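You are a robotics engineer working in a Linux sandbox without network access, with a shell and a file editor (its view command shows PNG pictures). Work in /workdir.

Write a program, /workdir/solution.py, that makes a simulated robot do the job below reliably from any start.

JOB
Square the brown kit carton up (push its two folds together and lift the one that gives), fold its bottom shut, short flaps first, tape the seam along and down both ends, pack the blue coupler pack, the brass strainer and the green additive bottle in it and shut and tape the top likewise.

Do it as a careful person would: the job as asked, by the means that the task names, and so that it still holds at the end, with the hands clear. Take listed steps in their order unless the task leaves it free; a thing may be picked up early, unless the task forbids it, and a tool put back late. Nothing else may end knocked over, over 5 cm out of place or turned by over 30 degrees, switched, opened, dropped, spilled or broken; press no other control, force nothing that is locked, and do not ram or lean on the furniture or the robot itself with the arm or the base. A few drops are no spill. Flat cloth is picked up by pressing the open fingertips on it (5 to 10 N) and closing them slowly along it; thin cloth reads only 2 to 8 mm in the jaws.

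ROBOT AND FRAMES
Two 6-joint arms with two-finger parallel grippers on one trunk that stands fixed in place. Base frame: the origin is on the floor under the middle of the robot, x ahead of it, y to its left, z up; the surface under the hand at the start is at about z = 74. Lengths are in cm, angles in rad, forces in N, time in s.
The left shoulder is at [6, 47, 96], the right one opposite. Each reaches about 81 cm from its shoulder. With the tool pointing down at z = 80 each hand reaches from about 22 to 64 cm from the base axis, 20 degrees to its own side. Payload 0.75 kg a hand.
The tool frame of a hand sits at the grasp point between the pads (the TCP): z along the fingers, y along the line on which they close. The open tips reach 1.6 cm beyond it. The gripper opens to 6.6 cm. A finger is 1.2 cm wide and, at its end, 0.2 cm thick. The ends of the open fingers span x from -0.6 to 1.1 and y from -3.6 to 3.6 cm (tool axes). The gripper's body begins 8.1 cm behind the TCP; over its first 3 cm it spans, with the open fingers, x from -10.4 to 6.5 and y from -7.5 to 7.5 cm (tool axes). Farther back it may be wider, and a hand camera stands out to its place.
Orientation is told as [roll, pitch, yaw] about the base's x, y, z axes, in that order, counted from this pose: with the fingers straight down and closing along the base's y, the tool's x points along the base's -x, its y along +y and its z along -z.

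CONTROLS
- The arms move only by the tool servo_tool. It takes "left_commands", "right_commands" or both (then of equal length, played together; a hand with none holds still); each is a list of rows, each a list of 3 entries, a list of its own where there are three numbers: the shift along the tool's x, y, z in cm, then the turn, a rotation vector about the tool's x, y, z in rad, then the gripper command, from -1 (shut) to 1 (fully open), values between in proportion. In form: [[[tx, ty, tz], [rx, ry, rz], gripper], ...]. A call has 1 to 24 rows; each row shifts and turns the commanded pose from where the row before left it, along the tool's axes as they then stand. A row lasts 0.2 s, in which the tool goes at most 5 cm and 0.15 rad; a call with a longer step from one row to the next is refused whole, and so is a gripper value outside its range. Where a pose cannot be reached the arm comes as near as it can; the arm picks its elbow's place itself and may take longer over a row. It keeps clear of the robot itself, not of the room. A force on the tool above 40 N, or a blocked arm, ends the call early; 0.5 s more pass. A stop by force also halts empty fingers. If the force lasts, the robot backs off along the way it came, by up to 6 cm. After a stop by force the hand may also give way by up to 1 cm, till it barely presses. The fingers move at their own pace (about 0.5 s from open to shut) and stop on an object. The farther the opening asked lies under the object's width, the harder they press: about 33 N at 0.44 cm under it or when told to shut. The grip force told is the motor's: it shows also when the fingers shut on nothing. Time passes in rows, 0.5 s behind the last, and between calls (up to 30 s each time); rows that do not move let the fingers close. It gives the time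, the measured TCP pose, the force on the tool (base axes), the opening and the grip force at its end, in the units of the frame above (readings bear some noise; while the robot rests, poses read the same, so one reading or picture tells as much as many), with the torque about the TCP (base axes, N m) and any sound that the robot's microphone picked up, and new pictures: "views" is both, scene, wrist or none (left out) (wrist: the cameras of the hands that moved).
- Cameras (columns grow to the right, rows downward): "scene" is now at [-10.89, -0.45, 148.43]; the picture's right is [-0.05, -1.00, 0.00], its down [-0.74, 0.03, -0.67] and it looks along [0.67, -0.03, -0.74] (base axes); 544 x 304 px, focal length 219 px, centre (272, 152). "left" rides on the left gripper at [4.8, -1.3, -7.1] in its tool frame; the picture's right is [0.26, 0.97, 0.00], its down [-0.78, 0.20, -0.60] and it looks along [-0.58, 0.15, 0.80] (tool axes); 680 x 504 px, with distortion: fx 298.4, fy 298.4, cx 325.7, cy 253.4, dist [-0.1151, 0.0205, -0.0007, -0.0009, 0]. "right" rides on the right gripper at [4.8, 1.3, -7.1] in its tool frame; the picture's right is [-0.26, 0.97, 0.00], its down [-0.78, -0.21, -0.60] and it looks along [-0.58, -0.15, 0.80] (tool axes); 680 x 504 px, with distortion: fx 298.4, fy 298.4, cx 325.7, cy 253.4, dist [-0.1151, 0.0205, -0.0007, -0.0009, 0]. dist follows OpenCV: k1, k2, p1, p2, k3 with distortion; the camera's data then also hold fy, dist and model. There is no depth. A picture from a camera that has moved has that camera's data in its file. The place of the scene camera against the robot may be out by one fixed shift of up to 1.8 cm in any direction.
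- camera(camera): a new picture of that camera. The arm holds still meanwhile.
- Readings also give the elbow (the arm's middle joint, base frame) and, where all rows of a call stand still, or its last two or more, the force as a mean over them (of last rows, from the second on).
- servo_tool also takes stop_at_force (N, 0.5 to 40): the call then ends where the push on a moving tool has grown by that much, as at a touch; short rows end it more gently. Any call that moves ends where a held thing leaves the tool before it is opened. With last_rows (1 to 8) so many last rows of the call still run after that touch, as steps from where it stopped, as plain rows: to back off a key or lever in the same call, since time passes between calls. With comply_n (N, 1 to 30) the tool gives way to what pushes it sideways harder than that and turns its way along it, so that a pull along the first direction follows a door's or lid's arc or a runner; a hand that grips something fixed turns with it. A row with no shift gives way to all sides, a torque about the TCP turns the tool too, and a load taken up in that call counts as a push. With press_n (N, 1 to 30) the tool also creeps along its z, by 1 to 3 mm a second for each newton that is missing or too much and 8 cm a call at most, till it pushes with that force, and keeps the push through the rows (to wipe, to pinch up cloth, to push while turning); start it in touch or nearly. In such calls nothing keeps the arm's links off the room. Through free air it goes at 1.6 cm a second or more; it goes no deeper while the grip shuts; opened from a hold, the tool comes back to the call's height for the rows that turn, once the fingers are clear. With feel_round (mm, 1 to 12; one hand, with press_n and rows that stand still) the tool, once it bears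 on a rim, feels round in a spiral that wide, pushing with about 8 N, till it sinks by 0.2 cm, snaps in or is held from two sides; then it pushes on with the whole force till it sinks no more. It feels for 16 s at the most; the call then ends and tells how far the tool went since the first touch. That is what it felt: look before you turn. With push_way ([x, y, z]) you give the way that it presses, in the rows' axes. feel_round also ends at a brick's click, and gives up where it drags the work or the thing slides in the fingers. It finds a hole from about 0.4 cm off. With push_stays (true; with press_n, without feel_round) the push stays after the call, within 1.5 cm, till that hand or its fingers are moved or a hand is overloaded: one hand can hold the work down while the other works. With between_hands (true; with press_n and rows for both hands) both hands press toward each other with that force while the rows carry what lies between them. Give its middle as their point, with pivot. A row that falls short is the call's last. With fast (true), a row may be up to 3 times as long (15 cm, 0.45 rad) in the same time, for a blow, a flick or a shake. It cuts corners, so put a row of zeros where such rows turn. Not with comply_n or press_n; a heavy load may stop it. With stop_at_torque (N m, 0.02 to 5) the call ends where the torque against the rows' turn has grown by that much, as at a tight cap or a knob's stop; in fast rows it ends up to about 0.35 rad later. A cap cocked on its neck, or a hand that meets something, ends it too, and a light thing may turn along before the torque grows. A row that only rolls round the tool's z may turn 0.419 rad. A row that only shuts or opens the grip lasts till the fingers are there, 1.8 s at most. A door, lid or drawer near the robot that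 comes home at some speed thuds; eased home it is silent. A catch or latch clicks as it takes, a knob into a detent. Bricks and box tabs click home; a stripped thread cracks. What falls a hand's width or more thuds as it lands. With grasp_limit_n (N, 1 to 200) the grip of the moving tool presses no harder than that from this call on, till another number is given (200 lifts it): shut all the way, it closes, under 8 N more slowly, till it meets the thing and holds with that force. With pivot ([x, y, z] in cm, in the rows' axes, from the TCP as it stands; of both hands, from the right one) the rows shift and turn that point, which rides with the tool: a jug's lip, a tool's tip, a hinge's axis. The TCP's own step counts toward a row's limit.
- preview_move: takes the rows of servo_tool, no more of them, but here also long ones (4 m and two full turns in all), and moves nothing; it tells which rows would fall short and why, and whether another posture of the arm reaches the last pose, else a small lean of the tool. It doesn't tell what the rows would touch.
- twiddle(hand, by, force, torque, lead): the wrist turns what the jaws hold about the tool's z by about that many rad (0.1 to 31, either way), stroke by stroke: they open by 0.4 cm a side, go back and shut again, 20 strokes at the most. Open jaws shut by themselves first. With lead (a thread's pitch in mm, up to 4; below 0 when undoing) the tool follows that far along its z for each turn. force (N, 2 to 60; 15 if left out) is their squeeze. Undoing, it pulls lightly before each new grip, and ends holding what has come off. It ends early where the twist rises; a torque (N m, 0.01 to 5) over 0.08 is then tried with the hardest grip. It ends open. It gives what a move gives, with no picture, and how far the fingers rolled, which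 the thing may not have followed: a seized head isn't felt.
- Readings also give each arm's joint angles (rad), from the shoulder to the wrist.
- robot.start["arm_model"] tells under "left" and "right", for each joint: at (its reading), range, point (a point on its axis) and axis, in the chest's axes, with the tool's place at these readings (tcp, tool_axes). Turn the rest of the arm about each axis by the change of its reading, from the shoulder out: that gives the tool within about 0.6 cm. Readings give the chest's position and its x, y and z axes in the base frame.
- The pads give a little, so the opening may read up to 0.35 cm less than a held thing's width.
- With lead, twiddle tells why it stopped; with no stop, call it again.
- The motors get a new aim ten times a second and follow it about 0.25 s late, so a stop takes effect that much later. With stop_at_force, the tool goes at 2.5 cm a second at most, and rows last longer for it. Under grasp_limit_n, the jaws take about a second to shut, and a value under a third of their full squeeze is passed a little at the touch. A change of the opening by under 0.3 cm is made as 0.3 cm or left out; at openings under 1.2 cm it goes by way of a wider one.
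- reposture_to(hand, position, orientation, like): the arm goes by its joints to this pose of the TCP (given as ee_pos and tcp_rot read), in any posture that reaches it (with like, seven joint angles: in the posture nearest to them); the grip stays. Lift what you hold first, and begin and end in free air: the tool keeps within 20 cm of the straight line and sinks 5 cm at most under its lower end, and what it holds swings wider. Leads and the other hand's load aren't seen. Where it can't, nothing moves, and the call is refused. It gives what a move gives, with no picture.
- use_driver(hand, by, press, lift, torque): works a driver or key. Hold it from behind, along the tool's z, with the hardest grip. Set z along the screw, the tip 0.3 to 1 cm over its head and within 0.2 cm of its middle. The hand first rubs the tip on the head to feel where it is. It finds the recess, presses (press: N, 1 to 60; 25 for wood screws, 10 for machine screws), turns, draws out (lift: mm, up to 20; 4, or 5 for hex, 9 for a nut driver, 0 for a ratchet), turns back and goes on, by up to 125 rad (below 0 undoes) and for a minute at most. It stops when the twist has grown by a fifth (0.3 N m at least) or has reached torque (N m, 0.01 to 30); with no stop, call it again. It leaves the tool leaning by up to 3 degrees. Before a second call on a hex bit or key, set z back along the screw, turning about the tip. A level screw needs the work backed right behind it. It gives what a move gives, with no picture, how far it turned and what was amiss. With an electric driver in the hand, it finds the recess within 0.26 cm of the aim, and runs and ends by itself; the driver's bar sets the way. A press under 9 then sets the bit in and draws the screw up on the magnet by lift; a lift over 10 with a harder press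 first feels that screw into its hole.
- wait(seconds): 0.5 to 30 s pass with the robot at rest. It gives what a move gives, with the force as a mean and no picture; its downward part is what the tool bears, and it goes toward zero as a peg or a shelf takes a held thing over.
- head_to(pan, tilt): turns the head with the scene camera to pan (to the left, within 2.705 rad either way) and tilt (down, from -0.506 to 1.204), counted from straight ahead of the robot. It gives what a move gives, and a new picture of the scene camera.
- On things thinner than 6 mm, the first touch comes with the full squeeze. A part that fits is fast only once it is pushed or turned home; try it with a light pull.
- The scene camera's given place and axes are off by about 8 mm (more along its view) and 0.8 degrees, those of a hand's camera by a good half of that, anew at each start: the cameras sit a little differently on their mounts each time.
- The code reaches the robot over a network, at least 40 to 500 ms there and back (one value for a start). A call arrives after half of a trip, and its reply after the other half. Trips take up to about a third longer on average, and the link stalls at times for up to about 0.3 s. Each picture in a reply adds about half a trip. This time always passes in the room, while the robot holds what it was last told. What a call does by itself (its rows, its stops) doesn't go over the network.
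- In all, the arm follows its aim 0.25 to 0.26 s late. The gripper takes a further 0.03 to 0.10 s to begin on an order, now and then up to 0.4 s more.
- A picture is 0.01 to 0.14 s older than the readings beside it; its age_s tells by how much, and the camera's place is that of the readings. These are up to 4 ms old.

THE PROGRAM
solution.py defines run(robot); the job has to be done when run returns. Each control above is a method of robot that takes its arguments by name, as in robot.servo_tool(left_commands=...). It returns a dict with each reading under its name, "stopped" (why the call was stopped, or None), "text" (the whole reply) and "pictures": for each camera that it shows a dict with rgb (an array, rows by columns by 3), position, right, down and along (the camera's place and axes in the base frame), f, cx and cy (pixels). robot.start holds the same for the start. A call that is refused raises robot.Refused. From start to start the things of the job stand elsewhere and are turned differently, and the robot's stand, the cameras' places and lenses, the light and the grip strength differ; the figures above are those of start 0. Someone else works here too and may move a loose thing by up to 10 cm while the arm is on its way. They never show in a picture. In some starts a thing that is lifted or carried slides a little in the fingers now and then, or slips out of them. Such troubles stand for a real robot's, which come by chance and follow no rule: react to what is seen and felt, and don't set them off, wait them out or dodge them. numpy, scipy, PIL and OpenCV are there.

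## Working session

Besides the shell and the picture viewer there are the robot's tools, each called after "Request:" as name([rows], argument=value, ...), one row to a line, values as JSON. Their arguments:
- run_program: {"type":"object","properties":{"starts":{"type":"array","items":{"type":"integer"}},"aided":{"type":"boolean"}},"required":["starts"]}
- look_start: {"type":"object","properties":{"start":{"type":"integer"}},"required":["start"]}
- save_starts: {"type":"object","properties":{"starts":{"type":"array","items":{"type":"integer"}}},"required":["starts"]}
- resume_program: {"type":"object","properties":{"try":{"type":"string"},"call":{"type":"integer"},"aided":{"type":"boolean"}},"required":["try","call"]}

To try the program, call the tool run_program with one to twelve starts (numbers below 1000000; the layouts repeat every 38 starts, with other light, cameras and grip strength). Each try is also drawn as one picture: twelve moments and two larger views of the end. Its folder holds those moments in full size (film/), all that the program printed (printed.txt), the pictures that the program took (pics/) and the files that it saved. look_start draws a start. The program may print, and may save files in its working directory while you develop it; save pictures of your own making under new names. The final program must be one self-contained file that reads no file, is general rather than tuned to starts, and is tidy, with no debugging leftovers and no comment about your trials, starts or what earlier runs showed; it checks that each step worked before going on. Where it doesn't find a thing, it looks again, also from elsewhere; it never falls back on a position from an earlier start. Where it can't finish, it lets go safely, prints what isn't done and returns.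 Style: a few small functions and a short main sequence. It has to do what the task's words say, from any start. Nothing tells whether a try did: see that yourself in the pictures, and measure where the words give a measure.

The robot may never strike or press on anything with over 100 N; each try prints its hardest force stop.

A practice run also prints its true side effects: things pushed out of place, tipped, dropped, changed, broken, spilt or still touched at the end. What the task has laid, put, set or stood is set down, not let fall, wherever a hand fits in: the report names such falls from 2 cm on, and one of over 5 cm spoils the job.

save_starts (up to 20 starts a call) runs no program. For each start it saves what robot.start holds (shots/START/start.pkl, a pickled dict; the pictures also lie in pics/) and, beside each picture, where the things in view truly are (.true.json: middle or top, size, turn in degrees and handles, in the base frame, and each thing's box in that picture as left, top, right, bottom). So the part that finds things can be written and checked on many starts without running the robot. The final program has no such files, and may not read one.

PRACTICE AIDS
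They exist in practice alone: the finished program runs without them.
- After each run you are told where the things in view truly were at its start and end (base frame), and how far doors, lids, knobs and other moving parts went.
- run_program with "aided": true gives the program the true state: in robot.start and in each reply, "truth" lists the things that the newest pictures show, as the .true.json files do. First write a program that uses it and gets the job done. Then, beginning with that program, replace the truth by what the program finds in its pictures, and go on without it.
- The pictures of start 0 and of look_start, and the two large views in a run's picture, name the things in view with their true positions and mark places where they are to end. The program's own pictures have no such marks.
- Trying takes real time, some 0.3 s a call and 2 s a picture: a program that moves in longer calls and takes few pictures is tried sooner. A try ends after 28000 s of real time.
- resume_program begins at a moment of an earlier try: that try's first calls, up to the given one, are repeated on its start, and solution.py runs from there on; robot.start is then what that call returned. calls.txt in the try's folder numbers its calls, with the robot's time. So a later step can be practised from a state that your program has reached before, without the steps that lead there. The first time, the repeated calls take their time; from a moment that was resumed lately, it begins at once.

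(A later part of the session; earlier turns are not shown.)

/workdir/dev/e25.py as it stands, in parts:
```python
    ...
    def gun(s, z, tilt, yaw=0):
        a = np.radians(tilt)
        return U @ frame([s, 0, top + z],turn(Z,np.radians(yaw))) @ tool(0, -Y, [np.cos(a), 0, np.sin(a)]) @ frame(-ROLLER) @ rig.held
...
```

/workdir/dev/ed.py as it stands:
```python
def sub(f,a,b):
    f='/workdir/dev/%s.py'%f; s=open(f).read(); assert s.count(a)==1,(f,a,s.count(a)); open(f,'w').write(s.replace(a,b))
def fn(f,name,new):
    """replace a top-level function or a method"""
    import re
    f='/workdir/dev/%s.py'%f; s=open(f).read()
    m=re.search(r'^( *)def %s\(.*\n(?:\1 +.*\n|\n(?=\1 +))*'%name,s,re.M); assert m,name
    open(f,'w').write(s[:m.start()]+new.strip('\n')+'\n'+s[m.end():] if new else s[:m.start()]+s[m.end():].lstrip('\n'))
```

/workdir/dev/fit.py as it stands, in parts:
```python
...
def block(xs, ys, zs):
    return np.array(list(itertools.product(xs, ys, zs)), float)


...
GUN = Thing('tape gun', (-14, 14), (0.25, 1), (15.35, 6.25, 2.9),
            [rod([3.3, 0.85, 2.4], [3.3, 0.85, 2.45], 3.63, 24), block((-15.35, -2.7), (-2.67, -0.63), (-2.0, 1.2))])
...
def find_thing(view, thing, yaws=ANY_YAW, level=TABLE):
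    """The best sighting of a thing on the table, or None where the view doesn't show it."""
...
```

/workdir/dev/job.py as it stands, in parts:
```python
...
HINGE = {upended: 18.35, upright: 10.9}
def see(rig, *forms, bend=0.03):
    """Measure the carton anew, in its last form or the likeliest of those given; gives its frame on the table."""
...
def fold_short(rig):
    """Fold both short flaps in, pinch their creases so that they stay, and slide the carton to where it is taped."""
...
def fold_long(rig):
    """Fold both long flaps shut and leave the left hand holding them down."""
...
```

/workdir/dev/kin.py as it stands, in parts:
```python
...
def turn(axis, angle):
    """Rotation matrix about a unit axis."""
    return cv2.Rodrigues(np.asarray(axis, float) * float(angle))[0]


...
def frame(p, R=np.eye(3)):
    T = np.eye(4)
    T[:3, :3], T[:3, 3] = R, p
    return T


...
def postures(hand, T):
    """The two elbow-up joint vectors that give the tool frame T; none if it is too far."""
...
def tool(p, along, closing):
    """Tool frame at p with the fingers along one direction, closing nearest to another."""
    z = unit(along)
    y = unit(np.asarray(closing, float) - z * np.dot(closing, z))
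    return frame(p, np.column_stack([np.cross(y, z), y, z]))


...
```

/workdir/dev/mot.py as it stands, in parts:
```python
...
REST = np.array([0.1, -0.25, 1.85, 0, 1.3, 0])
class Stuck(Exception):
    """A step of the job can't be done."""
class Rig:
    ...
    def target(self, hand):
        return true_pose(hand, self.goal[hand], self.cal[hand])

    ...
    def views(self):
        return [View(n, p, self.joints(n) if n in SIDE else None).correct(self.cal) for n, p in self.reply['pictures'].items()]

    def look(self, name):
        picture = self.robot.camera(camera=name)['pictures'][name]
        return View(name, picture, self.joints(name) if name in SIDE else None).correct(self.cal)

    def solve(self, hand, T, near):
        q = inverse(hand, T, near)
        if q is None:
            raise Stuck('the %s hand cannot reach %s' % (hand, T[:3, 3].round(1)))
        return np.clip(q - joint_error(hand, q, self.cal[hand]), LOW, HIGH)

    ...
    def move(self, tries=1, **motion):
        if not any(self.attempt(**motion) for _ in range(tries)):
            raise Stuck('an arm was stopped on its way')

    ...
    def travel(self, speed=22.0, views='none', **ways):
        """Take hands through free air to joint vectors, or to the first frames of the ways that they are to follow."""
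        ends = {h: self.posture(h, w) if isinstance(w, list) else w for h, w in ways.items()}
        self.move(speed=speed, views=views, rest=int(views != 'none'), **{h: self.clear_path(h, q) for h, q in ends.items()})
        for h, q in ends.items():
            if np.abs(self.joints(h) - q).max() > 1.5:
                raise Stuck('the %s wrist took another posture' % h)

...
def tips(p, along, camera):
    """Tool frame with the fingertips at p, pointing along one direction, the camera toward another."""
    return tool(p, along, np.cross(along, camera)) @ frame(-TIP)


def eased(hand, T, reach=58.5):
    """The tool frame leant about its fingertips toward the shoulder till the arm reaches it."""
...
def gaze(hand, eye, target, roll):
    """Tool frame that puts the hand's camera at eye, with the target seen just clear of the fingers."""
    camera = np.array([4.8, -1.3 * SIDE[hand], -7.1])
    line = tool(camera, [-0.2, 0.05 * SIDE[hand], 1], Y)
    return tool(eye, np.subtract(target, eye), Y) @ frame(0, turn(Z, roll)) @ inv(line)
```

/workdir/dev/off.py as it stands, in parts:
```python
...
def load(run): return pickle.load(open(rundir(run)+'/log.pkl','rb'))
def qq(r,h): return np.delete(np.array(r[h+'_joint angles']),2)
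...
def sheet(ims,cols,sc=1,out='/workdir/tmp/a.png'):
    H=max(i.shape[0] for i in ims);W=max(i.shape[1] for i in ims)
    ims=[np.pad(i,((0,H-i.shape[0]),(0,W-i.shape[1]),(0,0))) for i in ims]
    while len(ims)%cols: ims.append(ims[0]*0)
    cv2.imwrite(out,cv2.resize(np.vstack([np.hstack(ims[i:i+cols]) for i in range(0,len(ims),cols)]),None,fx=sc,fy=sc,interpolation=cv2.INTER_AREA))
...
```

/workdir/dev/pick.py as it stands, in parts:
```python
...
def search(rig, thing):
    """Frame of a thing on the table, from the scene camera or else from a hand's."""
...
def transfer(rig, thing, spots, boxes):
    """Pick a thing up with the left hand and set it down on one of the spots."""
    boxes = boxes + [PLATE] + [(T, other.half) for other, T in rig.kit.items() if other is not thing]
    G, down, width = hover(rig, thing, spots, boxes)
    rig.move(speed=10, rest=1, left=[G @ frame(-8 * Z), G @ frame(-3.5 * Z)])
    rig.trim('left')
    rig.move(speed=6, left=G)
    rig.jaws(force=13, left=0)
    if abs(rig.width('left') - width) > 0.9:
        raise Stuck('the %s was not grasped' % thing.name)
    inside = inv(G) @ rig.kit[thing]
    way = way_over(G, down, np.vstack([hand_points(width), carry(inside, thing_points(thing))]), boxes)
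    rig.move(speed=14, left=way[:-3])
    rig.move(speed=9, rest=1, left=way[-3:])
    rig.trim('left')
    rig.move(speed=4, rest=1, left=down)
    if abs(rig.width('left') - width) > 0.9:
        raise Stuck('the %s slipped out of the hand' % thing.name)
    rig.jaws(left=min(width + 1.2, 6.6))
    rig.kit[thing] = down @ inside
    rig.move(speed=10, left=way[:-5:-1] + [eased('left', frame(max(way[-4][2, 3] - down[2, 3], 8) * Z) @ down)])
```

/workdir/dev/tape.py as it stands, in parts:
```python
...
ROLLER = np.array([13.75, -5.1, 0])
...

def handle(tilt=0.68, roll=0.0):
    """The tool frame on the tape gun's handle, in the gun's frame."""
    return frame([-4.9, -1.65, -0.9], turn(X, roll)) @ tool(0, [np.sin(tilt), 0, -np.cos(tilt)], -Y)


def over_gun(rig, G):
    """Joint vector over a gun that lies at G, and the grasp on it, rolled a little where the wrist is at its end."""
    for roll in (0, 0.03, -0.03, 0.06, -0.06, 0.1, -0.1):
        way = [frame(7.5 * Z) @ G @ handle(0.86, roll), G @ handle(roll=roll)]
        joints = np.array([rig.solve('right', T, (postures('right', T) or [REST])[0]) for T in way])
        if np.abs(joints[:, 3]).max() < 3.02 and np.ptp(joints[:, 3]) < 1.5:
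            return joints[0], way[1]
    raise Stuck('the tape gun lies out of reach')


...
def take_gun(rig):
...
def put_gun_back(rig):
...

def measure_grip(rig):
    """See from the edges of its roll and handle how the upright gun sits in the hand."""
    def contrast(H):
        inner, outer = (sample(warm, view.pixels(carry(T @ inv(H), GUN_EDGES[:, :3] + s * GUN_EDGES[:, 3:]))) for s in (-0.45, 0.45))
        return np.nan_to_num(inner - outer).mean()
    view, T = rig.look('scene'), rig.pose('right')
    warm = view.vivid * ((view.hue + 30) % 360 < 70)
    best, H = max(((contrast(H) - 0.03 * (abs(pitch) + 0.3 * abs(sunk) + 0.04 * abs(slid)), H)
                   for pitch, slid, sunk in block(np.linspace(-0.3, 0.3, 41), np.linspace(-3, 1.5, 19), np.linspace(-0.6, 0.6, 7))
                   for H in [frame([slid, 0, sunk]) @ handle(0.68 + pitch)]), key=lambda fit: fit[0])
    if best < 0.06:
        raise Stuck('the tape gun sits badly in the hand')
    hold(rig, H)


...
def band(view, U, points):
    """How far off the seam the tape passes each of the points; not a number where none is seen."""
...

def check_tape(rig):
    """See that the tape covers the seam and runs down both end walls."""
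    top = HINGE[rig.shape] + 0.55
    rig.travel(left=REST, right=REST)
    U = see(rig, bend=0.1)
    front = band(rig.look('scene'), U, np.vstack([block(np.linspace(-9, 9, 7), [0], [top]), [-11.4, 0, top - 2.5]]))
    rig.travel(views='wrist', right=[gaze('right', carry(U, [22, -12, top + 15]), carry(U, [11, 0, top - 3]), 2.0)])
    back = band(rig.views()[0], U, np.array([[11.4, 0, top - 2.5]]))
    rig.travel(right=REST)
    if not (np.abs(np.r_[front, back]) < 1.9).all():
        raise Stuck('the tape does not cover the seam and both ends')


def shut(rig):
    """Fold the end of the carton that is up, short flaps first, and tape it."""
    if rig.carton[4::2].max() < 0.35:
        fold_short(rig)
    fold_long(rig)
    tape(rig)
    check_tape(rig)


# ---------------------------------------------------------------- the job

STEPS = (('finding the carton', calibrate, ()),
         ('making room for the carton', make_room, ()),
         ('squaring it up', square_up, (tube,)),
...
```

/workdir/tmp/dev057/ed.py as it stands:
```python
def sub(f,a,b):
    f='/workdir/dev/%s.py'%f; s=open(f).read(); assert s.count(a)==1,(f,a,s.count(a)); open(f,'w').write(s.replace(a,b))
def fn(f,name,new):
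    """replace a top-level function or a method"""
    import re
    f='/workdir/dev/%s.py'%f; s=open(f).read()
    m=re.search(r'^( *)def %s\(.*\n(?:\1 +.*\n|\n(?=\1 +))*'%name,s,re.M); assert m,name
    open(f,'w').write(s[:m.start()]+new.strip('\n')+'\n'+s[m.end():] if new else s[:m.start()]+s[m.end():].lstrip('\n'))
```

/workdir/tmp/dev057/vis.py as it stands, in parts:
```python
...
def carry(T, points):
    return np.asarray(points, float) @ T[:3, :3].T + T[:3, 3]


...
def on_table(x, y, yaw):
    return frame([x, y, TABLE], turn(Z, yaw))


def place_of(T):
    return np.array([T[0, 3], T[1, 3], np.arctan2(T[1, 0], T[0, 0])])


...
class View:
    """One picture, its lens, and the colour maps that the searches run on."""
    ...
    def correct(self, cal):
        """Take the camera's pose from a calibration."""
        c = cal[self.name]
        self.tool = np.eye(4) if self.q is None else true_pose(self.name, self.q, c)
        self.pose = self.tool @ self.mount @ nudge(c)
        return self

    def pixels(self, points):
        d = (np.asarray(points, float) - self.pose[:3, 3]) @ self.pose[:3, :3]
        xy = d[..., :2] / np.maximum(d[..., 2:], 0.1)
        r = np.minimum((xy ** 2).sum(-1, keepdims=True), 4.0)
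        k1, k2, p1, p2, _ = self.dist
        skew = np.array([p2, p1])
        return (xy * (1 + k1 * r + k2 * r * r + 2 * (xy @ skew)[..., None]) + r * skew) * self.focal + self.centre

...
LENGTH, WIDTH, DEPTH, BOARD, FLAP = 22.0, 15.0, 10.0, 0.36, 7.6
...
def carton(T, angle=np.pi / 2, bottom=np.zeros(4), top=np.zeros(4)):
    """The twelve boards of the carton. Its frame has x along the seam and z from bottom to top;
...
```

View /workdir/tmp/a.png

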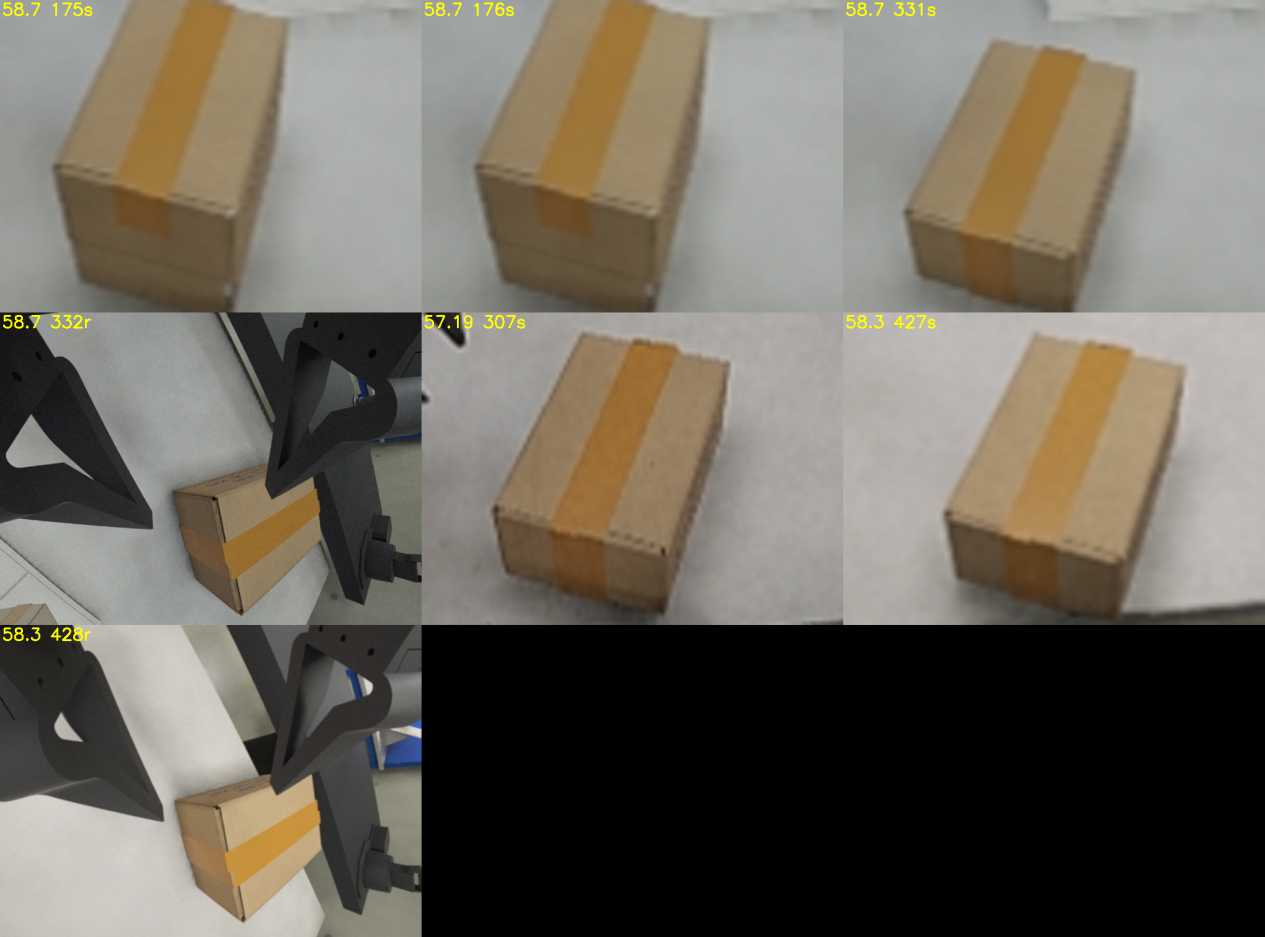

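```bash
cd /workdir
cat dev/fit.py; sed -n 1,200p dev/vis.py; cat dev/cal.py; cat dev/dry.py
```

```text
# ---------------------------------------------------------------- the loose things

COMPASS = np.array([np.cos(np.arange(24) * np.pi / 12), np.sin(np.arange(24) * np.pi / 12)])
ANY_YAW = np.arange(12) * np.pi / 6


def block(xs, ys, zs):
    return np.array(list(itertools.product(xs, ys, zs)), float)


def rod(a, b, radius, sides=6):
    """Corners of a prism from a to b."""
    R = tool(0, np.subtract(b, a), Z + 1e-3 * Y)[:3, :3]
    ring = np.array([radius * R @ turn(Z, 2 * np.pi * k / sides)[:, 0] for k in range(sides)])
    return np.vstack([ring + a, ring + b])


@dataclass(eq=False)
class Thing:
    """A loose thing: its colour, half size, coloured parts, ways to rest, and grips (point, axis, width)."""
    name: str
    hues: tuple
    vivid: tuple
    half: tuple
    parts: list
    rests: list = (np.eye(3),)
    grips: list = ()


Sighting = namedtuple('Sighting', 'misfit frame seen sure')
PACK = Thing('blue coupler pack', (200, 240), (0.2, 1), (4.5, 2.4, 1.7), [block((-4.5, 4.5), (-2.4, 2.4), (-1.7, 1.7))],
             [np.eye(3), turn(X, QUARTER), turn(Y, QUARTER)], [(0.6 * Z, Y, 4.8), (0 * Z, Z, 3.4)])
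STRAINER = Thing('brass strainer', (39, 54), (0.15, 1), (2.6, 2.35, 1.2),
                 [np.vstack([rod([-2.6, -1, 0], [2.6, -1, 0], 1.27), rod([1.0, 1.3, 0], [1.3, 1.8, 0], 0.87)])],
                 [np.eye(3), turn(X, np.pi)], [(-0.8 * Y, X, 5.2), ([-1.8, -1, 0], Y, 2.7)])
BOTTLE = Thing('green additive bottle', (105, 165), (0.07, 1), (2.5, 1.6, 3.9),
               [np.vstack([block((-2.5, 2.5), (-0.85, 0.85), (-3.5, 1.8)), block((-1.8, 1.8), (-1.55, 1.55), (-3.5, 1.8))])],
               [np.eye(3), turn(X, QUARTER), turn(Y, QUARTER)], [(0.4 * Z, Y, 3.2), (0.4 * Z, X, 5.0)])
GUN = Thing('tape gun', (-14, 14), (0.25, 1), (15.35, 6.25, 2.9),
            [rod([3.3, 0.85, 2.4], [3.3, 0.85, 2.45], 3.63, 24), block((-15.35, -2.7), (-2.67, -0.63), (-2.0, 1.2))])
SHEET = Thing('flat carton', (26, 42), (0.14, 0.38), (18.5, 13.1, 0.45), [block((-11, 26), (-13.1, 13.1), (-0.45, 0.45))])
KIT = (PACK, STRAINER, BOTTLE)


def patches(view, thing):
    """For each patch of a thing's colour: how far it reaches each way, and where nothing cuts it off."""
    (low, high), (dull, gaudy) = thing.hues, thing.vivid
    mask = ((view.hue - low) % 360 < high - low) & (view.vivid > dull) & (view.vivid < gaudy)
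    mask = cv2.morphologyEx(mask.astype(np.uint8), cv2.MORPH_CLOSE, np.ones((3, 3)))
    cover = cv2.erode(((view.bright < 0.33) & (view.vivid < 0.12)).astype(np.uint8), np.ones((3, 3)))
    cover = cv2.dilate(cover, np.ones((11, 11)), borderType=cv2.BORDER_CONSTANT, borderValue=1)
    found = []
    for line in cv2.findContours(mask, cv2.RETR_LIST, cv2.CHAIN_APPROX_NONE)[0]:
        if cv2.contourArea(line, True) < -12:
            far = line[(line[:, 0] @ COMPASS).argmax(0), 0]
            found.append([(far * COMPASS.T).sum(1) + 0.5, 1 - cover[far[:, 1], far[:, 0]]])
    return np.reshape(found, (-1, 2, 24))


def reaches(view, thing, T):
    return np.array([(view.pixels(carry(T, p)) @ COMPASS).max(0) for p in thing.parts])


def fit_thing(view, found, thing, T, spread):
    """Move a thing's frame till its parts fill the nearest patches."""
    def residual(x):
        return reaches(view, thing, T @ nudge(x)) + x[6] - seen
    x = prior = np.zeros(7)
    scale = view.focal[0] / np.linalg.norm(T[:3, 3] - view.pose[:3, 3])
    seen, sure = found[np.abs(reaches(view, thing, T)[:, None] - found[:, 0]).sum(2).argmin(1)].transpose(1, 0, 2)
    for noise in (1.0, 0.3, 0.1):
        x = settle(lambda x: (residual(x) * sure).ravel(), x, prior, np.r_[spread, 1] + 1e-6, noise * scale, 2, 20 * noise)
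    off = residual(x) / scale
    return Sighting(np.minimum(np.where(sure, np.abs(off), np.maximum(-off, 0.35)), 2).mean(), T @ nudge(x), seen, sure)


def resting(thing, R):
    """A thing's frame, turned by R, over the point that it rests on."""
    return frame(np.abs(R[2]) @ thing.half * Z, R)


def find_thing(view, thing, yaws=ANY_YAW, level=TABLE):
    """The best sighting of a thing on the table, or None where the view doesn't show it."""
    found, sightings = patches(view, thing), []
    for (reach, _), (tumbled, R) in itertools.product(found, enumerate(thing.rests)):
        rest = resting(thing, R)
        part = carry(rest, thing.parts[0])
        middle = view.on_level(COMPASS @ reach / 12, level + part[:, 2].mean())[0]
        size = reach.mean() / (view.pixels(part - part.mean(0) + middle) @ COMPASS).max(0).mean()
        if 0.55 < size < 1.5 and 18 < middle[0] < 76 and abs(middle[1]) < 85:
            for yaw in yaws:
                start = frame(middle, turn(Z, yaw)) @ frame(-part.mean(0)) @ rest
                s = fit_thing(view, found, thing, start, np.r_[9 - 9 * np.abs(R[2]), np.abs(R[2])])
                sightings.append(s._replace(misfit=s.misfit + 0.07 * bool(tumbled)))
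    return min((s for s in sightings if s.misfit < 0.4), key=lambda s: s.misfit, default=None)


# ---------------------------------------------------------------- pictures

def carry(T, points):
    return np.asarray(points, float) @ T[:3, :3].T + T[:3, 3]


def scatter(frames, points):
    """Each point carried by its own frame."""
    return np.einsum('nij,nj->ni', frames[:, :3, :3], points) + frames[:, :3, 3]


def nudge(x):
    """Frame from a shift and a rotation vector."""
    return frame(x[:3], turn(x[3:6], 1))


def on_table(x, y, yaw):
    return frame([x, y, TABLE], turn(Z, yaw))


def place_of(T):
    return np.array([T[0, 3], T[1, 3], np.arctan2(T[1, 0], T[0, 0])])


def joint_error(hand, q, cal):
    """True less read joint angles: fixed offsets, and a shoulder that bends under the arm."""
    return cal[6:12] + cal[12] * own_weight(hand, q) * np.eye(6)[1]


def true_pose(hand, q, cal):
    return forward(hand, q + joint_error(hand, q, cal))


class View:
    """One picture, its lens, and the colour maps that the searches run on."""

    def __init__(self, name, picture, q):
        self.name, self.q, self.rgb = name, q, picture['rgb']
        self.pose = frame(picture['position'], np.array([picture[k] for k in ('right', 'down', 'along')]).T)
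        self.tool = np.eye(4) if q is None else forward(name, q)
        self.mount = inv(self.tool) @ self.pose
        self.focal = np.array([picture['f'], picture.get('fy', picture['f'])])
        self.centre = np.array([picture['cx'], picture['cy']]) - 0.5
        self.dist = np.array(picture.get('dist', np.zeros(5)), float)
        smooth = cv2.GaussianBlur(self.rgb.astype(np.float32), (0, 0), 0.8)
        flat = smooth[::4, ::4].reshape(-1, 3)
        white = np.median(flat[flat.min(1) >= np.percentile(flat.min(1), 92)], axis=0)
        if np.ptp(white) > 0.25 * white.max():
            white = np.full(3, white.max())
        self.colour = smooth / white
        r, g, b = self.colour.transpose(2, 0, 1)
        self.bright = self.colour.max(2)
        self.brown = (r - b) / (r + b + 0.15)
        self.hue = cv2.cvtColor(cv2.GaussianBlur(self.colour.astype(np.float32), (0, 0), 0.8), cv2.COLOR_RGB2HSV)[..., 0]
        self.vivid = np.ptp(self.colour, axis=2) / (self.bright + 0.2)

    def correct(self, cal):
        """Take the camera's pose from a calibration."""
        c = cal[self.name]
        self.tool = np.eye(4) if self.q is None else true_pose(self.name, self.q, c)
        self.pose = self.tool @ self.mount @ nudge(c)
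        return self

    def pixels(self, points):
        d = (np.asarray(points, float) - self.pose[:3, 3]) @ self.pose[:3, :3]
        xy = d[..., :2] / np.maximum(d[..., 2:], 0.1)
        r = np.minimum((xy ** 2).sum(-1, keepdims=True), 4.0)
        k1, k2, p1, p2, _ = self.dist
        skew = np.array([p2, p1])
        return (xy * (1 + k1 * r + k2 * r * r + 2 * (xy @ skew)[..., None]) + r * skew) * self.focal + self.centre

    def rays(self, pixels):
        xy = (np.asarray(pixels, float).reshape(-1, 1, 2) - self.centre) / self.focal
        xy = cv2.undistortPointsIter(xy, np.eye(3), self.dist, None, None, (cv2.TERM_CRITERIA_COUNT, 20, 0))[:, 0]
        return np.column_stack([xy, np.ones(len(xy))]) @ self.pose[:3, :3].T

    def on_level(self, pixels, z):
        rays = self.rays(pixels)
        return self.pose[:3, 3] + rays * ((z - self.pose[2, 3]) / np.minimum(rays[:, 2:], -1e-3))


def sample(image, pixels):
    return map_coordinates(image, [pixels[..., 1], pixels[..., 0]], order=1, cval=np.nan)


def first_hit(eye, points, frames, halves):
    """Share of the way from the eye to each point at which the first box is met."""
    back = inv(frames)
    start = (back[:, :3, :3] @ eye + back[:, :3, 3])[:, None]
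    way = (points - eye) @ back[:, :3, :3].transpose(0, 2, 1) + 1e-9
    a, b = (-halves[:, None] - start) / way, (halves[:, None] - start) / way
    enter, leave = np.minimum(a, b).max(2), np.maximum(a, b).min(2)
    return np.where((enter < leave) & (enter > 0), enter, np.inf).min(0)


def outline(view, frames, halves, step=1.0):
    """Points on the silhouette of a set of boxes: box index, place in the box, pixel, outward normal."""
    eye, found = view.pose[:3, 3], []
    for i, (T, h) in enumerate(zip(frames, halves)):
        c = carry(inv(T), eye)
        for a, s, t in itertools.product(range(3), (-1, 1), (-1, 1)):
            corner, along = np.roll([0, s, t], a), np.eye(3)[a]
            if h[a] > 0.6 and np.count_nonzero(corner * c > h) == 1:
                p = corner * h + np.linspace(0.4 - h[a], h[a] - 0.4, int(2 * h[a] / step) + 1)[:, None] * along
                out = unit(np.cross(along, p[0] - c))
                out = T[:3, :3] @ out * np.sign(out @ corner)
                found.append((np.full(len(p), i), p, carry(T, p), np.tile(out, (len(p), 1))))
    index, local, world, out = (np.concatenate(v) for v in zip(*found))
    out *= np.linalg.norm(world - eye, axis=1, keepdims=True) / view.focal[0]
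    free = (world - eye) @ view.pose[:3, 2] > 2
    for gap in (0.3, 2.0, 5.0):
        free &= np.isinf(first_hit(eye, world + gap * out, frames, halves))
    pixel = view.pixels(world[free])
    tangent = view.pixels(world[free] + 0.01 * np.cross(out[free], world[free] - eye)) - pixel
    normal = tangent[:, ::-1] * [-1, 1] / np.linalg.norm(tangent, axis=1, keepdims=True)
    return index[free], local[free], pixel, normal


def brown_edges(view, pixel, normal, reach):
    """Where brown ends along each normal, and which of these edges are clear."""
    steps = np.arange(-reach - 3, reach + 3.1)
    line = pixel[:, None] + steps[:, None] * normal[:, None]
    brown, bright = sample(view.brown, line), sample(view.bright, line)
    blue = sample(view.colour[..., 2], line)
    drop = np.nan_to_num(brown[:, :-4] - brown[:, 4:])
    clear = (drop > 0.055) & (brown[:, :-4] > 0.09) & (brown[:, 4:] < 0.11) & (bright[:, 4:] > 0.42)
    score = np.nan_to_num(blue[:, 3:-1] - blue[:, 1:-3])
    best = np.clip((score * clear * (1 - 0.5 * np.abs(steps[2:-2]) / (reach + 1))).argmax(1), 1, score.shape[1] - 2)
    rows = np.arange(len(pixel))
    a, b, c = (score[rows, best + k] for k in (-1, 0, 1))
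    offset = steps[best + 2] + np.clip(0.5 * (a - c) / np.minimum(a - 2 * b + c, -1e-6), -0.5, 0.5)
    return pixel + offset[:, None] * normal, clear[rows, best] & (b > 0.03) & (b >= np.maximum(a, c))


def match(view, model, reach, edges=brown_edges):
    index, local, pixel, normal = outline(view, *model)
    seen, good = edges(view, pixel, normal, reach)
    return index[good], local[good], seen[good], normal[good]


def misfit(view, frames, matches):
    index, local, seen, normal = matches
    return ((view.pixels(scatter(frames[index], local)) - seen) * normal).sum(1)


def settle(residual, x, prior, spread, noise, rounds=3, trust=0.15):
    """Robust Gauss-Newton steps on pixel residuals, with a Gaussian prior."""
    x = np.array(x, float)
    for _ in range(rounds):
        r = residual(x)
        J = np.column_stack([(residual(x + d * 1e-3) - r) * 1e3 for d in np.diag(spread)])
        w = trust / (noise ** 2 + r ** 2)
        x -= spread * np.linalg.solve(J.T @ (J * w[:, None]) + np.eye(len(x)), J.T @ (w * r) + (x - prior) / spread)
    return x


# ---------------------------------------------------------------- the carton's shape

LENGTH, WIDTH, DEPTH, BOARD, FLAP = 22.0, 15.0, 10.0, 0.36, 7.6
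LYING = np.column_stack([X, -Z, Y])


def carton(T, angle=np.pi / 2, bottom=np.zeros(4), top=np.zeros(4)):
    """The twelve boards of the carton. Its frame has x along the seam and z from bottom to top;
    the walls are counted -x, -y, +x, +y, and a flap's angle grows as it is folded in."""
    slant = WIDTH / 2 * np.array([np.cos(angle), -np.sin(angle), 0])
    corners = [s * LENGTH / 2 * X + t * slant for s, t in ((-1, -1), (-1, 1), (1, 1), (1, -1), (-1, -1))]
    frames, halves = [], []
    for i, (a, b) in enumerate(zip(corners, corners[1:])):
        half, height = np.linalg.norm(b - a) / 2, DEPTH / 2 + BOARD * (0.5 + i % 2)
        R = turn(Z, np.arctan2(b[1] - a[1], b[0] - a[0]))
        wall = T @ frame((a + b) / 2 - R[:, 1] * BOARD / 2, R)
        frames.append(wall)
        halves.append([half, BOARD / 2, height])
        for end, fold in ((-1, bottom[i]), (1, top[i])):
            frames.append(wall @ frame(end * height * Z, turn(X, -end * fold)) @ frame(end * FLAP / 2 * Z))
            halves.append([half - SLOT[i % 2], BOARD / 2, FLAP / 2])
    return np.array(frames), np.array(halves)

SLOT = (0.35, 0.35)


def lying(x, y, yaw, angle):
    """Frame of the carton on its long wall; x, y is the middle of that wall."""
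    return frame([x, y, TABLE + BOARD], turn(Z, yaw)) @ frame(WIDTH / 2 * np.array([np.cos(angle), 0, np.sin(angle)]), LYING)


# ---------------------------------------------------------------- calibration

FLAT = 0.035
FLAT_YAWS = np.radians([-130, -90, -50])
FINGERTIPS = np.array([[0.8, -3.3, 1.6], [0.8, 3.3, 1.6]])
ARM_SPREAD = np.r_[[0.4] * 3, [0.008] * 3, 0.02, 0.015, 0.015, 0.05, 0.03, 0.04, 0.001]
SURVEY = {'left': [((25, 13, 113), 0.7), ((49, 20, 105), 1.8), ((37, 38, 100), -0.7), ((49, 40, 113), -0.7), ((34, 18, 113), -1.4)],
          'right': [((49, -42, 104), -1.9), ((26, -21, 106), -0.5), ((25, -27, 105), 1.2), ((33, -50, 102), 2.1), ((51, -43, 104), 0.9)]}


def fingertips(views):
    """Pixels of the open fingers' corners: the fingers are what stays dark in all of a hand's views."""
    view = views[0]
    dark = cv2.morphologyEx((np.max([v.bright for v in views], axis=0) < 0.55).astype(np.uint8), cv2.MORPH_OPEN, np.ones((3, 3)))
    pixels, corners = np.argwhere(dark)[:, ::-1], []
    for guess, way in zip(view.pixels(carry(view.tool, FINGERTIPS)), ([0.7, -1], [-0.7, -1])):
        near = np.vstack([pixels[np.linalg.norm(pixels - guess, axis=1) < 55], guess - np.multiply(way, 55)])
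        corners.append(near[np.argsort(near @ way)[-3:]].mean(0) + np.multiply(way, 0.9))
    return np.array(corners)


def adjust(views):
    """Fit joint offsets and camera mounts to the fingertips, the loose things and the flat carton's edges."""
    scene, marks = views[-1], []
    for thing, yaws in ((SHEET, FLAT_YAWS), (PACK, ANY_YAW), (STRAINER, ANY_YAW), (GUN, ANY_YAW)):
        seen = [(v, s) for v in views for s in [find_thing(v, thing, yaws)] if s]
        if seen:
            middle = np.median([s.frame[:3, 3] for _, s in seen], axis=0)
            seen = sorted(seen, key=lambda pair: pair[1].misfit + 0.03 * np.linalg.norm(pair[1].frame[:3, 3] - middle))
            marks.append((thing, [(v, s) for v, s in seen if np.linalg.norm((s.frame - seen[0][1].frame)[:3, 3]) < 10]))
    if not marks or marks[0][0] is not SHEET:
        return None
    hands = [[v for v in views if v.name == h] for h in SIDE]
    corners = [fingertips(own) for own in hands]

    def unpack(x):
        cal = {'scene': x[:6], 'left': x[6:19], 'right': x[19:32]}
        for view in views:
            view.correct(cal)
        return cal, x[32:].reshape(-1, 3)

    def residual(x):
        places = unpack(x)[1]
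        parts = [np.repeat(own[0].pixels(carry(own[0].tool, FINGERTIPS)) - c, 40) / 2 for own, c in zip(hands, corners)]
        for (thing, seen), place in list(zip(marks, places))[bool(matches):]:
            parts += [((reaches(v, thing, on_table(*place)) - s.seen) * s.sure).ravel() * 0.7 for v, s in seen]
        frames = carton(lying(*places[0], FLAT), FLAT)[0]
        return np.concatenate(parts + [misfit(v, frames, m) for v, m in zip(views, matches)])

    x = prior = np.r_[np.zeros(32), np.ravel([place_of(seen[0][1].frame) for _, seen in marks])]
    spread, matches = np.r_[[1.5] * 3, [0.015] * 3, ARM_SPREAD, ARM_SPREAD, [5, 5, 0.3] * len(marks)], []
    for noise in (12, 5, 2):
        x = settle(residual, x, prior, spread, noise, 2, 0.1 * noise)
    for reach in (10, 6, 4):
        model = carton(lying(*unpack(x)[1][0], FLAT), FLAT)
        matches = [match(v, model, 3 if v is scene else reach) for v in views]
        x = settle(residual, x, prior, spread, reach / 7, 2)
    cal, places = unpack(x)
    frames = carton(lying(*places[0], FLAT), FLAT)[0]
    close = {v: np.count_nonzero(np.abs(misfit(v, frames, m)) < 1.5) for v, m in zip(views, matches)}
    return cal if all(sum(close[v] > 20 for v in own) >= 3 for own in hands) else None


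def calibrate(rig):
    """Look at the table from several postures to learn where the hands and cameras truly are."""
    rig.anchor(*SIDE)
    rig.reply = rig.robot.head_to(pan=-0.1, tilt=0.76)
    sheet = find_thing(rig.views()[0], SHEET, FLAT_YAWS)
    for _ in range(4):
        middle, views = np.clip(sheet.frame[:3, 3] if sheet else [42, -15, TABLE], [31, -34, 0], [54, -2, 99]) - 7.5 * Y, []
        for k in range(5):
            rig.move(views='wrist', rest=1, speed=22, **{h: postures(h, gaze(h, SURVEY[h][k][0], middle, SURVEY[h][k][1]))[0] for h in SIDE})
            views += rig.views()
        views.append(rig.look('scene'))
        before, sheet = sheet, find_thing(views[-1], SHEET, FLAT_YAWS)
        if sheet and (not before or np.abs(sheet.frame - before.frame).max() < 1.5):
            cal = adjust(views)
            if cal:
                rig.cal = cal
                return
    raise Stuck('the flat carton was not found')
# usage: dry.py RUN CALL : runs solution.py on a kinematic fake robot from that moment (vision stubbed)
exec(open('/workdir/dev/off.py').read())
import copy
L=load(sys.argv[1]); n=int(sys.argv[2]); e=[e for e in L if e.get('n',0)==n][0]
pics=dict(load('53.19')[0]['r']['pictures'])
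for f in L:
    if f.get('n',0)<=n: pics.update(f['r'].get('pictures',{}))
class Fake:
    class Refused(Exception): pass
    def __init__(s):
        s.start=s.r=dict(e['r'],heard='rip snap'); s.q={h:qq(s.r,h) for h in SIDE}; s.aim=copy.deepcopy(e['rig']['aim']); s.cal=e['rig']['cal']; s.n=n; s.w=dict(left=0,right=2.17)
    def out(s,names):
        for h in SIDE:
            T=forward(h,s.q[h]); s.r[h+'_joint angles']=list(np.insert(s.q[h],2,0)); s.r[h+'_ee_pos']=list(T[:3,3]); s.r[h+'_tcp_rot']=list(Rotation.from_matrix(T[:3,:3]@DOWN).as_euler('xyz'))
        s.n+=1
        return dict(s.r,stopped=None,pictures={k:pics[k] for k in names if k in pics})
    def servo_tool(s,views='none',**k):
        for h in SIDE:
            w=set()
            for r in k.get(h+'_commands',[]):
                s.aim[h]=s.aim[h]@nudge(np.r_[r[0],r[1]]); q=inverse(h,s.aim[h],s.q[h])
                if q is None: w.add('far'); continue
                s.q[h]=q+SAG*own_weight(h,q); s.r[h+'_grip_width']=(r[2]+1)*3.3 or s.w[h]
                P=carry(true_pose(h,s.q[h],s.cal[h]),HULL[1:10])
                if P[:,2].min()<74.5: w.add('table')
                if ((P[:,0]<20)&(P[:,2]<85)).any(): w.add('plate')
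                if ((q<LOW+.02)|(q>HIGH-.02)).any(): w.add('limit%s'%np.flatnonzero((q<LOW+.02)|(q>HIGH-.02)))
            if w: print('  WARN',s.n+1,h,w)
        return s.out({'none':[],'wrist':[h for h in SIDE if h+'_commands' in k],'scene':['scene'],'both':['scene']+[h for h in SIDE if h+'_commands' in k]}[views])
    def camera(s,camera): return s.out([camera])
    def head_to(s,**k): return s.out(['scene'])
    def wait(s,**k): return s.out([])
    def reposture_to(s,hand,like,**k): s.q[hand]=np.delete(like,2); s.aim[hand]=forward(hand,s.q[hand]); return s.out([])
os.chdir('/workdir/tmp'); g={}; exec(compile(open('/workdir/solution.py').read(),'solution.py','exec'),g); fake=Fake()
R=g['Rig']; box={}
def init(s,r,_i=R.__init__): _i(s,r); box['rig']=s
R.__init__=init; R.lag=lambda s,h:np.zeros(3)
os.environ['DRYRUN']='1'; g['band']=lambda *a:np.zeros(1)
g['locate']=lambda v,shape,guess,*a,**k: (1,np.array(guess,float))
g['find_thing']=lambda v,t,*a,**k: g['Sighting'](0.1,box['rig'].home if t is g['GUN'] else box['rig'].kit.get(t),0,0)
g['measure_grip']=lambda *a:0
def hov(*a,_h=g['hover']):
    p=_h(*a); fake.w['left']=p[2]; return p
g['hover']=hov
if os.path.exists('/workdir/dev/drystubs.py'): exec(open('/workdir/dev/drystubs.py').read())
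g['run'](fake); print('dry done')
```

```bash
cd /workdir; cat > tmp/plate.py <<'E'
exec(open('/workdir/dev/off.py').read())
L=load('58.7'); ims=[]
for e in L[1:]:
    if e['n'] in (331,332,177):
        for k,p in e['r'].get('pictures',{}).items():
            v=View(k,p,qq(e['r'],k) if k!='scene' else None).correct(e['rig']['cal']); im=p['rgb'][:,:,::-1].copy()
            im=np.clip(im*1.5,0,255).astype(np.uint8)
            for (x,z),c in (((19,85),(0,0,255)),((17,85),(0,255,0)),((19,82),(255,0,0))):
                for y in np.arange(-60,60,6):
                    u=v.pixels([x,y+c[0]/128+c[1]/64,z]); cv2.circle(im,tuple(np.round(u).astype(int).tolist()),1 if k=='scene' else 2,c,-1)
            if k=='scene': im=cv2.resize(im[150:304,150:358],(680,504),interpolation=cv2.INTER_CUBIC)
            ims.append(im)
sheet(ims,3,.7)
E
python3 tmp/plate.py
```

```text
(no output)
```

View /workdir/tmp/a.png

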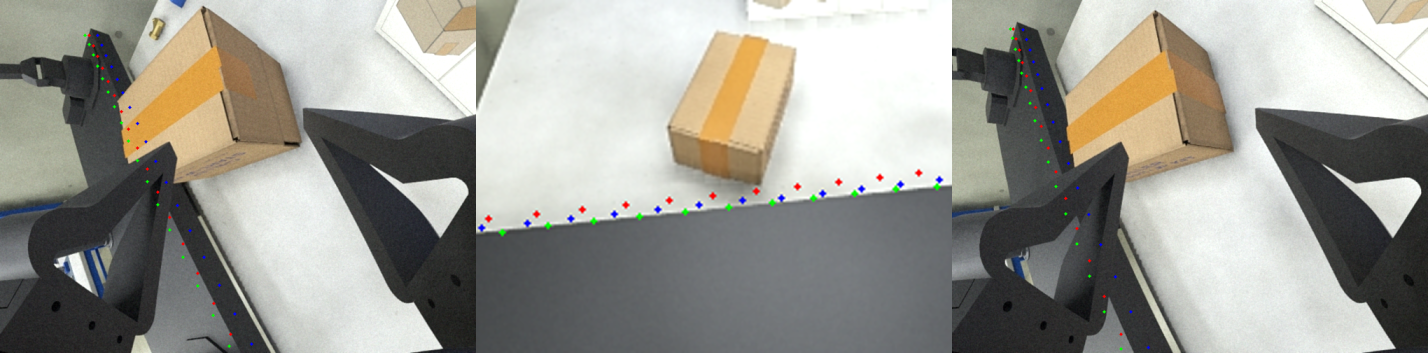

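```bash
cd /workdir; mkdir -p tmp/dev060; cp dev/*.py tmp/dev060/; python3 - <<'E'
exec(open('dev/ed.py').read())
fn('tape','tape','''
def seam(rig):
    """The frame on the middle of the seam that is up."""
    return on_table(*rig.carton[:3]) @ frame((HINGE[rig.shape] + 0.55) * Z)


def gun_at(rig, along, z, tilt):
    """The tool frame that has the gun's roller at a place by the seam, its handle tilted ahead by so many degrees."""
    a = np.radians(tilt)
    return seam(rig) @ tool([along, 0, z], -Y, [np.cos(a), 0, np.sin(a)]) @ frame(-ROLLER) @ rig.held


def roll(rig, stops, push=(0, 0, 0), speed=3.5):
    """Take the gun through its stops; gives what was heard: tape rips as it is laid and snaps as it is cut."""
    rig.move(speed=speed, rest=1, push={'right': seam(rig)[:3, :3] @ push}, right=[gun_at(rig, *stop) for stop in stops])
    return rig.heard


def start_strip(rig):
    """Stick the tape to the far wall, pressing harder till it takes, and roll it up onto the seam."""
    above = eased('right', gun_at(rig, 16, 2, 0), 60)
    rig.travel(speed=14, right=rig.solve('right', above, postures('right', above)[0]))
    roll(rig, [(14.8, -6.2, -3)], speed=7)
    measure_grip(rig)
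    for force in (5.5, 7.5, 9.5):
        roll(rig, [(13.5, -6.2, -3)])
        roll(rig, [(12.5, -5.4, -3)], -force * X, 1.5)
        if 'rip' in roll(rig, [(12.5, -3.8, -3)], -force * X):
            break
    else:
        roll(rig, [(14.5, -3.8, -3), (14.5, 2, 0)])
        raise Stuck('the tape does not stick')
    roll(rig, [(12.5, -0.3, -3)], -force * X)
    roll(rig, [(12.3, 0.9, 0), (11.4, 1.4, 2), (9.5, 1.2, 5)], -2 * X)
    roll(rig, [(8.5, 1, 8)], -X - 7 * Z)
    roll(rig, [(4, 1, 8)], -7 * Z)


def finish_strip(rig):
    """Roll on along the seam and down the near wall, pressing harder where the tape doesn't take."""
    roll(rig, [(-2, 1.1, 15), (-7, 1.1, 30), (-10.5, 1.1, 45)], -7 * Z, 4.5)
    roll(rig, [(-11.5, 1.2, 48), (-12.7, 0.5, 53)])
    roll(rig, [(-12.9, -1.4, 60)])
    force = 5.5
    roll(rig, [(-12.5, -1.6, 60)], force * X, 1)
    for z in (-3, -4.3, -5.4):
        while 'rip' not in roll(rig, [(-12.5, z, 60)], force * X) and force < 8:
            force += 1.5


def cut_strip(rig):
    """Rock the gun back onto its blade and take it off the carton; false if the tape was not heard to part."""
    for z, tilt in ((-5.4, 50), (-5.3, 43), (-5, 37), (-4.2, 37), (-3.8, 50), (-3.4, 38), (-3.2, 28)):
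        clear = max(2.55 * np.cos(np.radians(tilt)) - np.sin(np.radians(tilt)) - 1.2, 0)
        heard = roll(rig, [(-12.5 - clear, z, tilt)], 5 * X)
        if heard.endswith('snap'):
            break
    heard += roll(rig, [(-16, z + 1, tilt)])
    away = gun_at(rig, -17, 17.5 - HINGE[rig.shape], 30)
    rig.move(speed=12, right=[away, frame([3, -32, 4]) @ away])
    return 'snap' in heard + rig.heard


def tape(rig):
    """Lay a strip of tape while the left hand holds the long flaps down and makes way for the gun."""
    take_gun(rig)
    see(rig)
    start_strip(rig)
    aside = seam(rig) @ tips([-1, 6.5, 0], [0, -0.75, -1], -Z)
    rig.move(speed=7, push={'left': 0 * Z}, left=[frame(2 * Z) @ rig.target('left'), frame(2 * Z) @ aside, aside])
    rig.move(rest=1, push={'left': -18 * Z}, left=aside)
    finish_strip(rig)
    if not cut_strip(rig):
        raise Stuck('the tape was not cut')
    rig.move(speed=3, push={'left': 0 * Z}, left=frame(Z) @ aside)
    rig.move(left=[frame(3 * Z) @ aside, frame([0, 8, 8]) @ aside])
    put_gun_back(rig)
''')
fn('tape','check_tape','''
def taped(rig):
    """See whether the tape covers the seam and runs down both end walls."""
    rig.travel(left=REST, right=REST)
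    see(rig, bend=0.1)
    S = seam(rig)
    front = band(rig.look('scene'), S, np.vstack([block(np.linspace(-9, 9, 7), [0], [0]), [-11.4, 0, -3.2]]))
    rig.travel(views='wrist', right=[gaze('right', carry(S, [22, -12, 15]), carry(S, [11, 0, -3]), 2.0)])
    back = band(rig.views()[0], S, np.array([[11.4, 0, -3.2]]))
    rig.travel(right=REST)
    return (np.abs(np.r_[front, back]) < 1.9).all()
''')
fn('tape','shut','''
def shut(rig):
    """Fold the end of the carton that is up, short flaps first, and tape it."""
    long_flaps = rig.carton[4::2]
    if long_flaps.min() < 1.4 or not taped(rig):
        if long_flaps.max() < 0.35:
            fold_short(rig)
        fold_long(rig)
        tape(rig)
        if not taped(rig):
            raise Stuck('the tape does not cover the seam and both ends')
    tidy_gun(rig)
''')
sub('tape','''def measure_grip(rig):''','''def tidy_gun(rig):
    """See that the gun lies where it was found, and lay it there again if it doesn't."""
    for _ in range(3):
        x, y, yaw = place_of(inv(rig.home) @ search(rig, GUN))
        if np.hypot(x, y) < 3.5 and abs(yaw) < 0.35:
            return
        take_gun(rig)
        put_gun_back(rig)
        rig.travel(right=REST)
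    raise Stuck('the tape gun is not back in its place')


def measure_grip(rig):''')
sub('tape','def handle(tilt=0.68, roll=0.0):','def handle(tilt=0.68, twist=0.0):')
sub('tape','turn(X, roll)) @ tool(0, [np.sin','turn(X, twist)) @ tool(0, [np.sin')
sub('tape','for roll in (0, 0.03','for twist in (0, 0.03')
sub('tape','handle(0.86, roll), G @ handle(roll=roll)','handle(0.86, twist), G @ handle(twist=twist)')
sub('tape','rolled a little where','twisted a little where')
sub('pick','''    rig.move(speed=10, rest=1, left=[G @ frame(-8 * Z), G @ frame(-3.5 * Z)])
''','''    rig.move(speed=10, rest=1, views='wrist', left=[G @ frame(-8 * Z), G @ frame(-3.5 * Z)])
    seen = find_thing(rig.views()[0], thing)
    if seen and np.linalg.norm((seen.frame - rig.kit[thing])[:3, 3]) > 2:
        raise Stuck('the %s has been moved' % thing.name)
''')
sub('vis','half - SLOT[i % 2]','half - SLOT')
sub('vis','''
SLOT = (0.35, 0.35)
''','')
sub('vis','LENGTH, WIDTH, DEPTH, BOARD, FLAP = 22.0, 15.0, 10.0, 0.36, 7.6','LENGTH, WIDTH, DEPTH, BOARD, FLAP, SLOT = 22.0, 15.0, 10.0, 0.36, 7.6, 0.35')
E
grep -n SLOT dev/*.py | cut -c1-100; FIX="" ./mk -r 58.2 107 main
```

```text
dev/vis.py:161:LENGTH, WIDTH, DEPTH, BOARD, FLAP, SLOT = 22.0, 15.0, 10.0, 0.36, 7.6, 0.35
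dev/vis.py:179:            halves.append([half - SLOT, BOARD / 2, FLAP / 2])
resume runs/058_start2 107
[4@108] [5@179] [6@197] [7@206] [8@270] [end@340]
[ 0.  0. -0.] [0.] [0.] [ 0.  0. -0.] [0.] [0.]
dry done
```

Request:
resume_program(try="058_start2", call=107, aided=true)

```text
start 2: the program ran to its end; ended at 1349 s after 461 calls; force stops 0; side effects: none; picture: runs/061_start2/film.png
truly, at the start (base frame, cm): brown kit carton middle [44.3, -7.4, 74.2], turned -65.0 degrees; blue coupler pack middle [35.1, 26.2, 75.7], turned -92.0 degrees; brown kit carton inside top [39.8, -9.5, 81.8], turned -65.0 degrees; brass strainer middle [43.2, 18.4, 75.2], turned 28.0 degrees; green additive bottle middle [54.5, 10.9, 77.9], turned 151.0 degrees; brown kit carton left bottom flap middle [34.7, -7.9, 74.8], turned to 0.0 degrees (shut 90.0, open 0.0); brown kit carton front bottom flap middle [35.8, -11.3, 74.2], turned to 0.0 degrees (shut 90.0, open 0.0); brown kit carton back bottom flap middle [42.0, -24.9, 75.1], turned to 0.0 degrees (shut 90.0, open 0.0); brown kit carton left wall middle [42.8, -4.2, 74.8], turned to 2.0 degrees (shut 90.0, open 0.0); brown kit carton back wall middle [50.5, -21.0, 75.1], turned to 178.0 degrees (shut 90.0, open 0.0); brown kit carton left top flap middle [51.0, -0.5, 74.8], turned to 0.0 degrees (shut 90.0, open 0.0); brown kit carton front top flap middle [52.8, -3.5, 74.2], turned to 0.0 degrees (shut 90.0, open 0.0); brown kit carton back top flap middle [59.1, -17.1, 75.1], turned to 0.0 degrees (shut 90.0, open 0.0); red tape gun middle [46.4, -43.8, 76.9], turned 5.0 degrees
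truly, at the end (base frame, cm): brown kit carton middle [31.9, -10.7, 79.7], turned 156.0 degrees; blue coupler pack middle [38.5, -7.1, 76.4], turned -113.0 degrees; brown kit carton inside top [35.0, -3.6, 74.8], turned 156.0 degrees; brass strainer middle [29.4, -5.2, 75.8], turned -21.0 degrees; green additive bottle middle [34.5, -1.1, 78.3], turned -114.0 degrees; red tape gun middle [47.2, -43.9, 76.9], turned 5.0 degrees; brown kit carton front top flap middle [33.4, -7.2, 85.3], turned to 90.3 degrees (shut 90.0, open 0.0); brown kit carton left top flap middle [41.7, -6.6, 84.7], turned to 93.3 degrees (shut 90.0, open 0.0)
truly, parts that move: brown kit carton left bottom flap turns from 90 (shut) to 0 (open) degrees: 0 at the start, 0 to 155.3 on the way, 89.7 at the end; brown kit carton front bottom flap turns from 90 (shut) to 0 (open) degrees: 0 at the start, 0 to 90.8 on the way, 90 at the end; brown kit carton back bottom flap turns from 90 (shut) to 0 (open) degrees: 0 at the start, 0 to 90.9 on the way, 90 at the end; brown kit carton left wall turns from 90 (shut) to 0 (open) degrees: 2 at the start, 2 to 135 on the way, 89.9 at the end; brown kit carton back wall turns from 90 (shut) to 0 (open) degrees: 178 at the start, 45 to 178 on the way, 90.1 at the end; brown kit carton left top flap turns from 90 (shut) to 0 (open) degrees: 0 at the start, 0 to 164.1 on the way, 93.3 at the end; brown kit carton front top flap turns from 90 (shut) to 0 (open) degrees: 0 at the start, -99.3 to 90.4 on the way, 90.3 at the end; brown kit carton back top flap turns from 90 (shut) to 0 (open) degrees: 0 at the start, -94.1 to 90.4 on the way, 90.3 at the end
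[4@108]   STOPPED 115 stopped in row 4 (right hand): the held thing left the tool; the commanded pose is now the measured one
Trouble: the tape was not cut.
  at 174 ['shut:1404']
Trouble: the tape does not cover the seam and both ends.
  at 258 []
[5@332] [6@350] [7@359] [8@415]   STOPPED 422 stopped in row 1 (right hand): the held thing left the tool; the commanded pose is now the measured one
Trouble: the tape was not cut.
  at 484 ['shut:1404']
[end@568]
[-0.35  0.   -3.11] [  nan   nan   nan   nan   nan   nan -0.25   nan] [-0.25] [-0.18  0.   -3.63] [nan nan nan nan nan nan  0. nan] [0.] [nan nan nan nan nan nan  0. nan] [0.] [-0.35  0.   -3.11] [0. 0. 0. 0. 0. 0. 0. 0.] [-0.25] [-0.71  0.   -3.8 ] [nan nan nan nan nan nan nan nan] [0.] [-0.14  0.   -3.35] [0. 0. 0. 0. 0. 0. 0. 0.] [-0.25]
```

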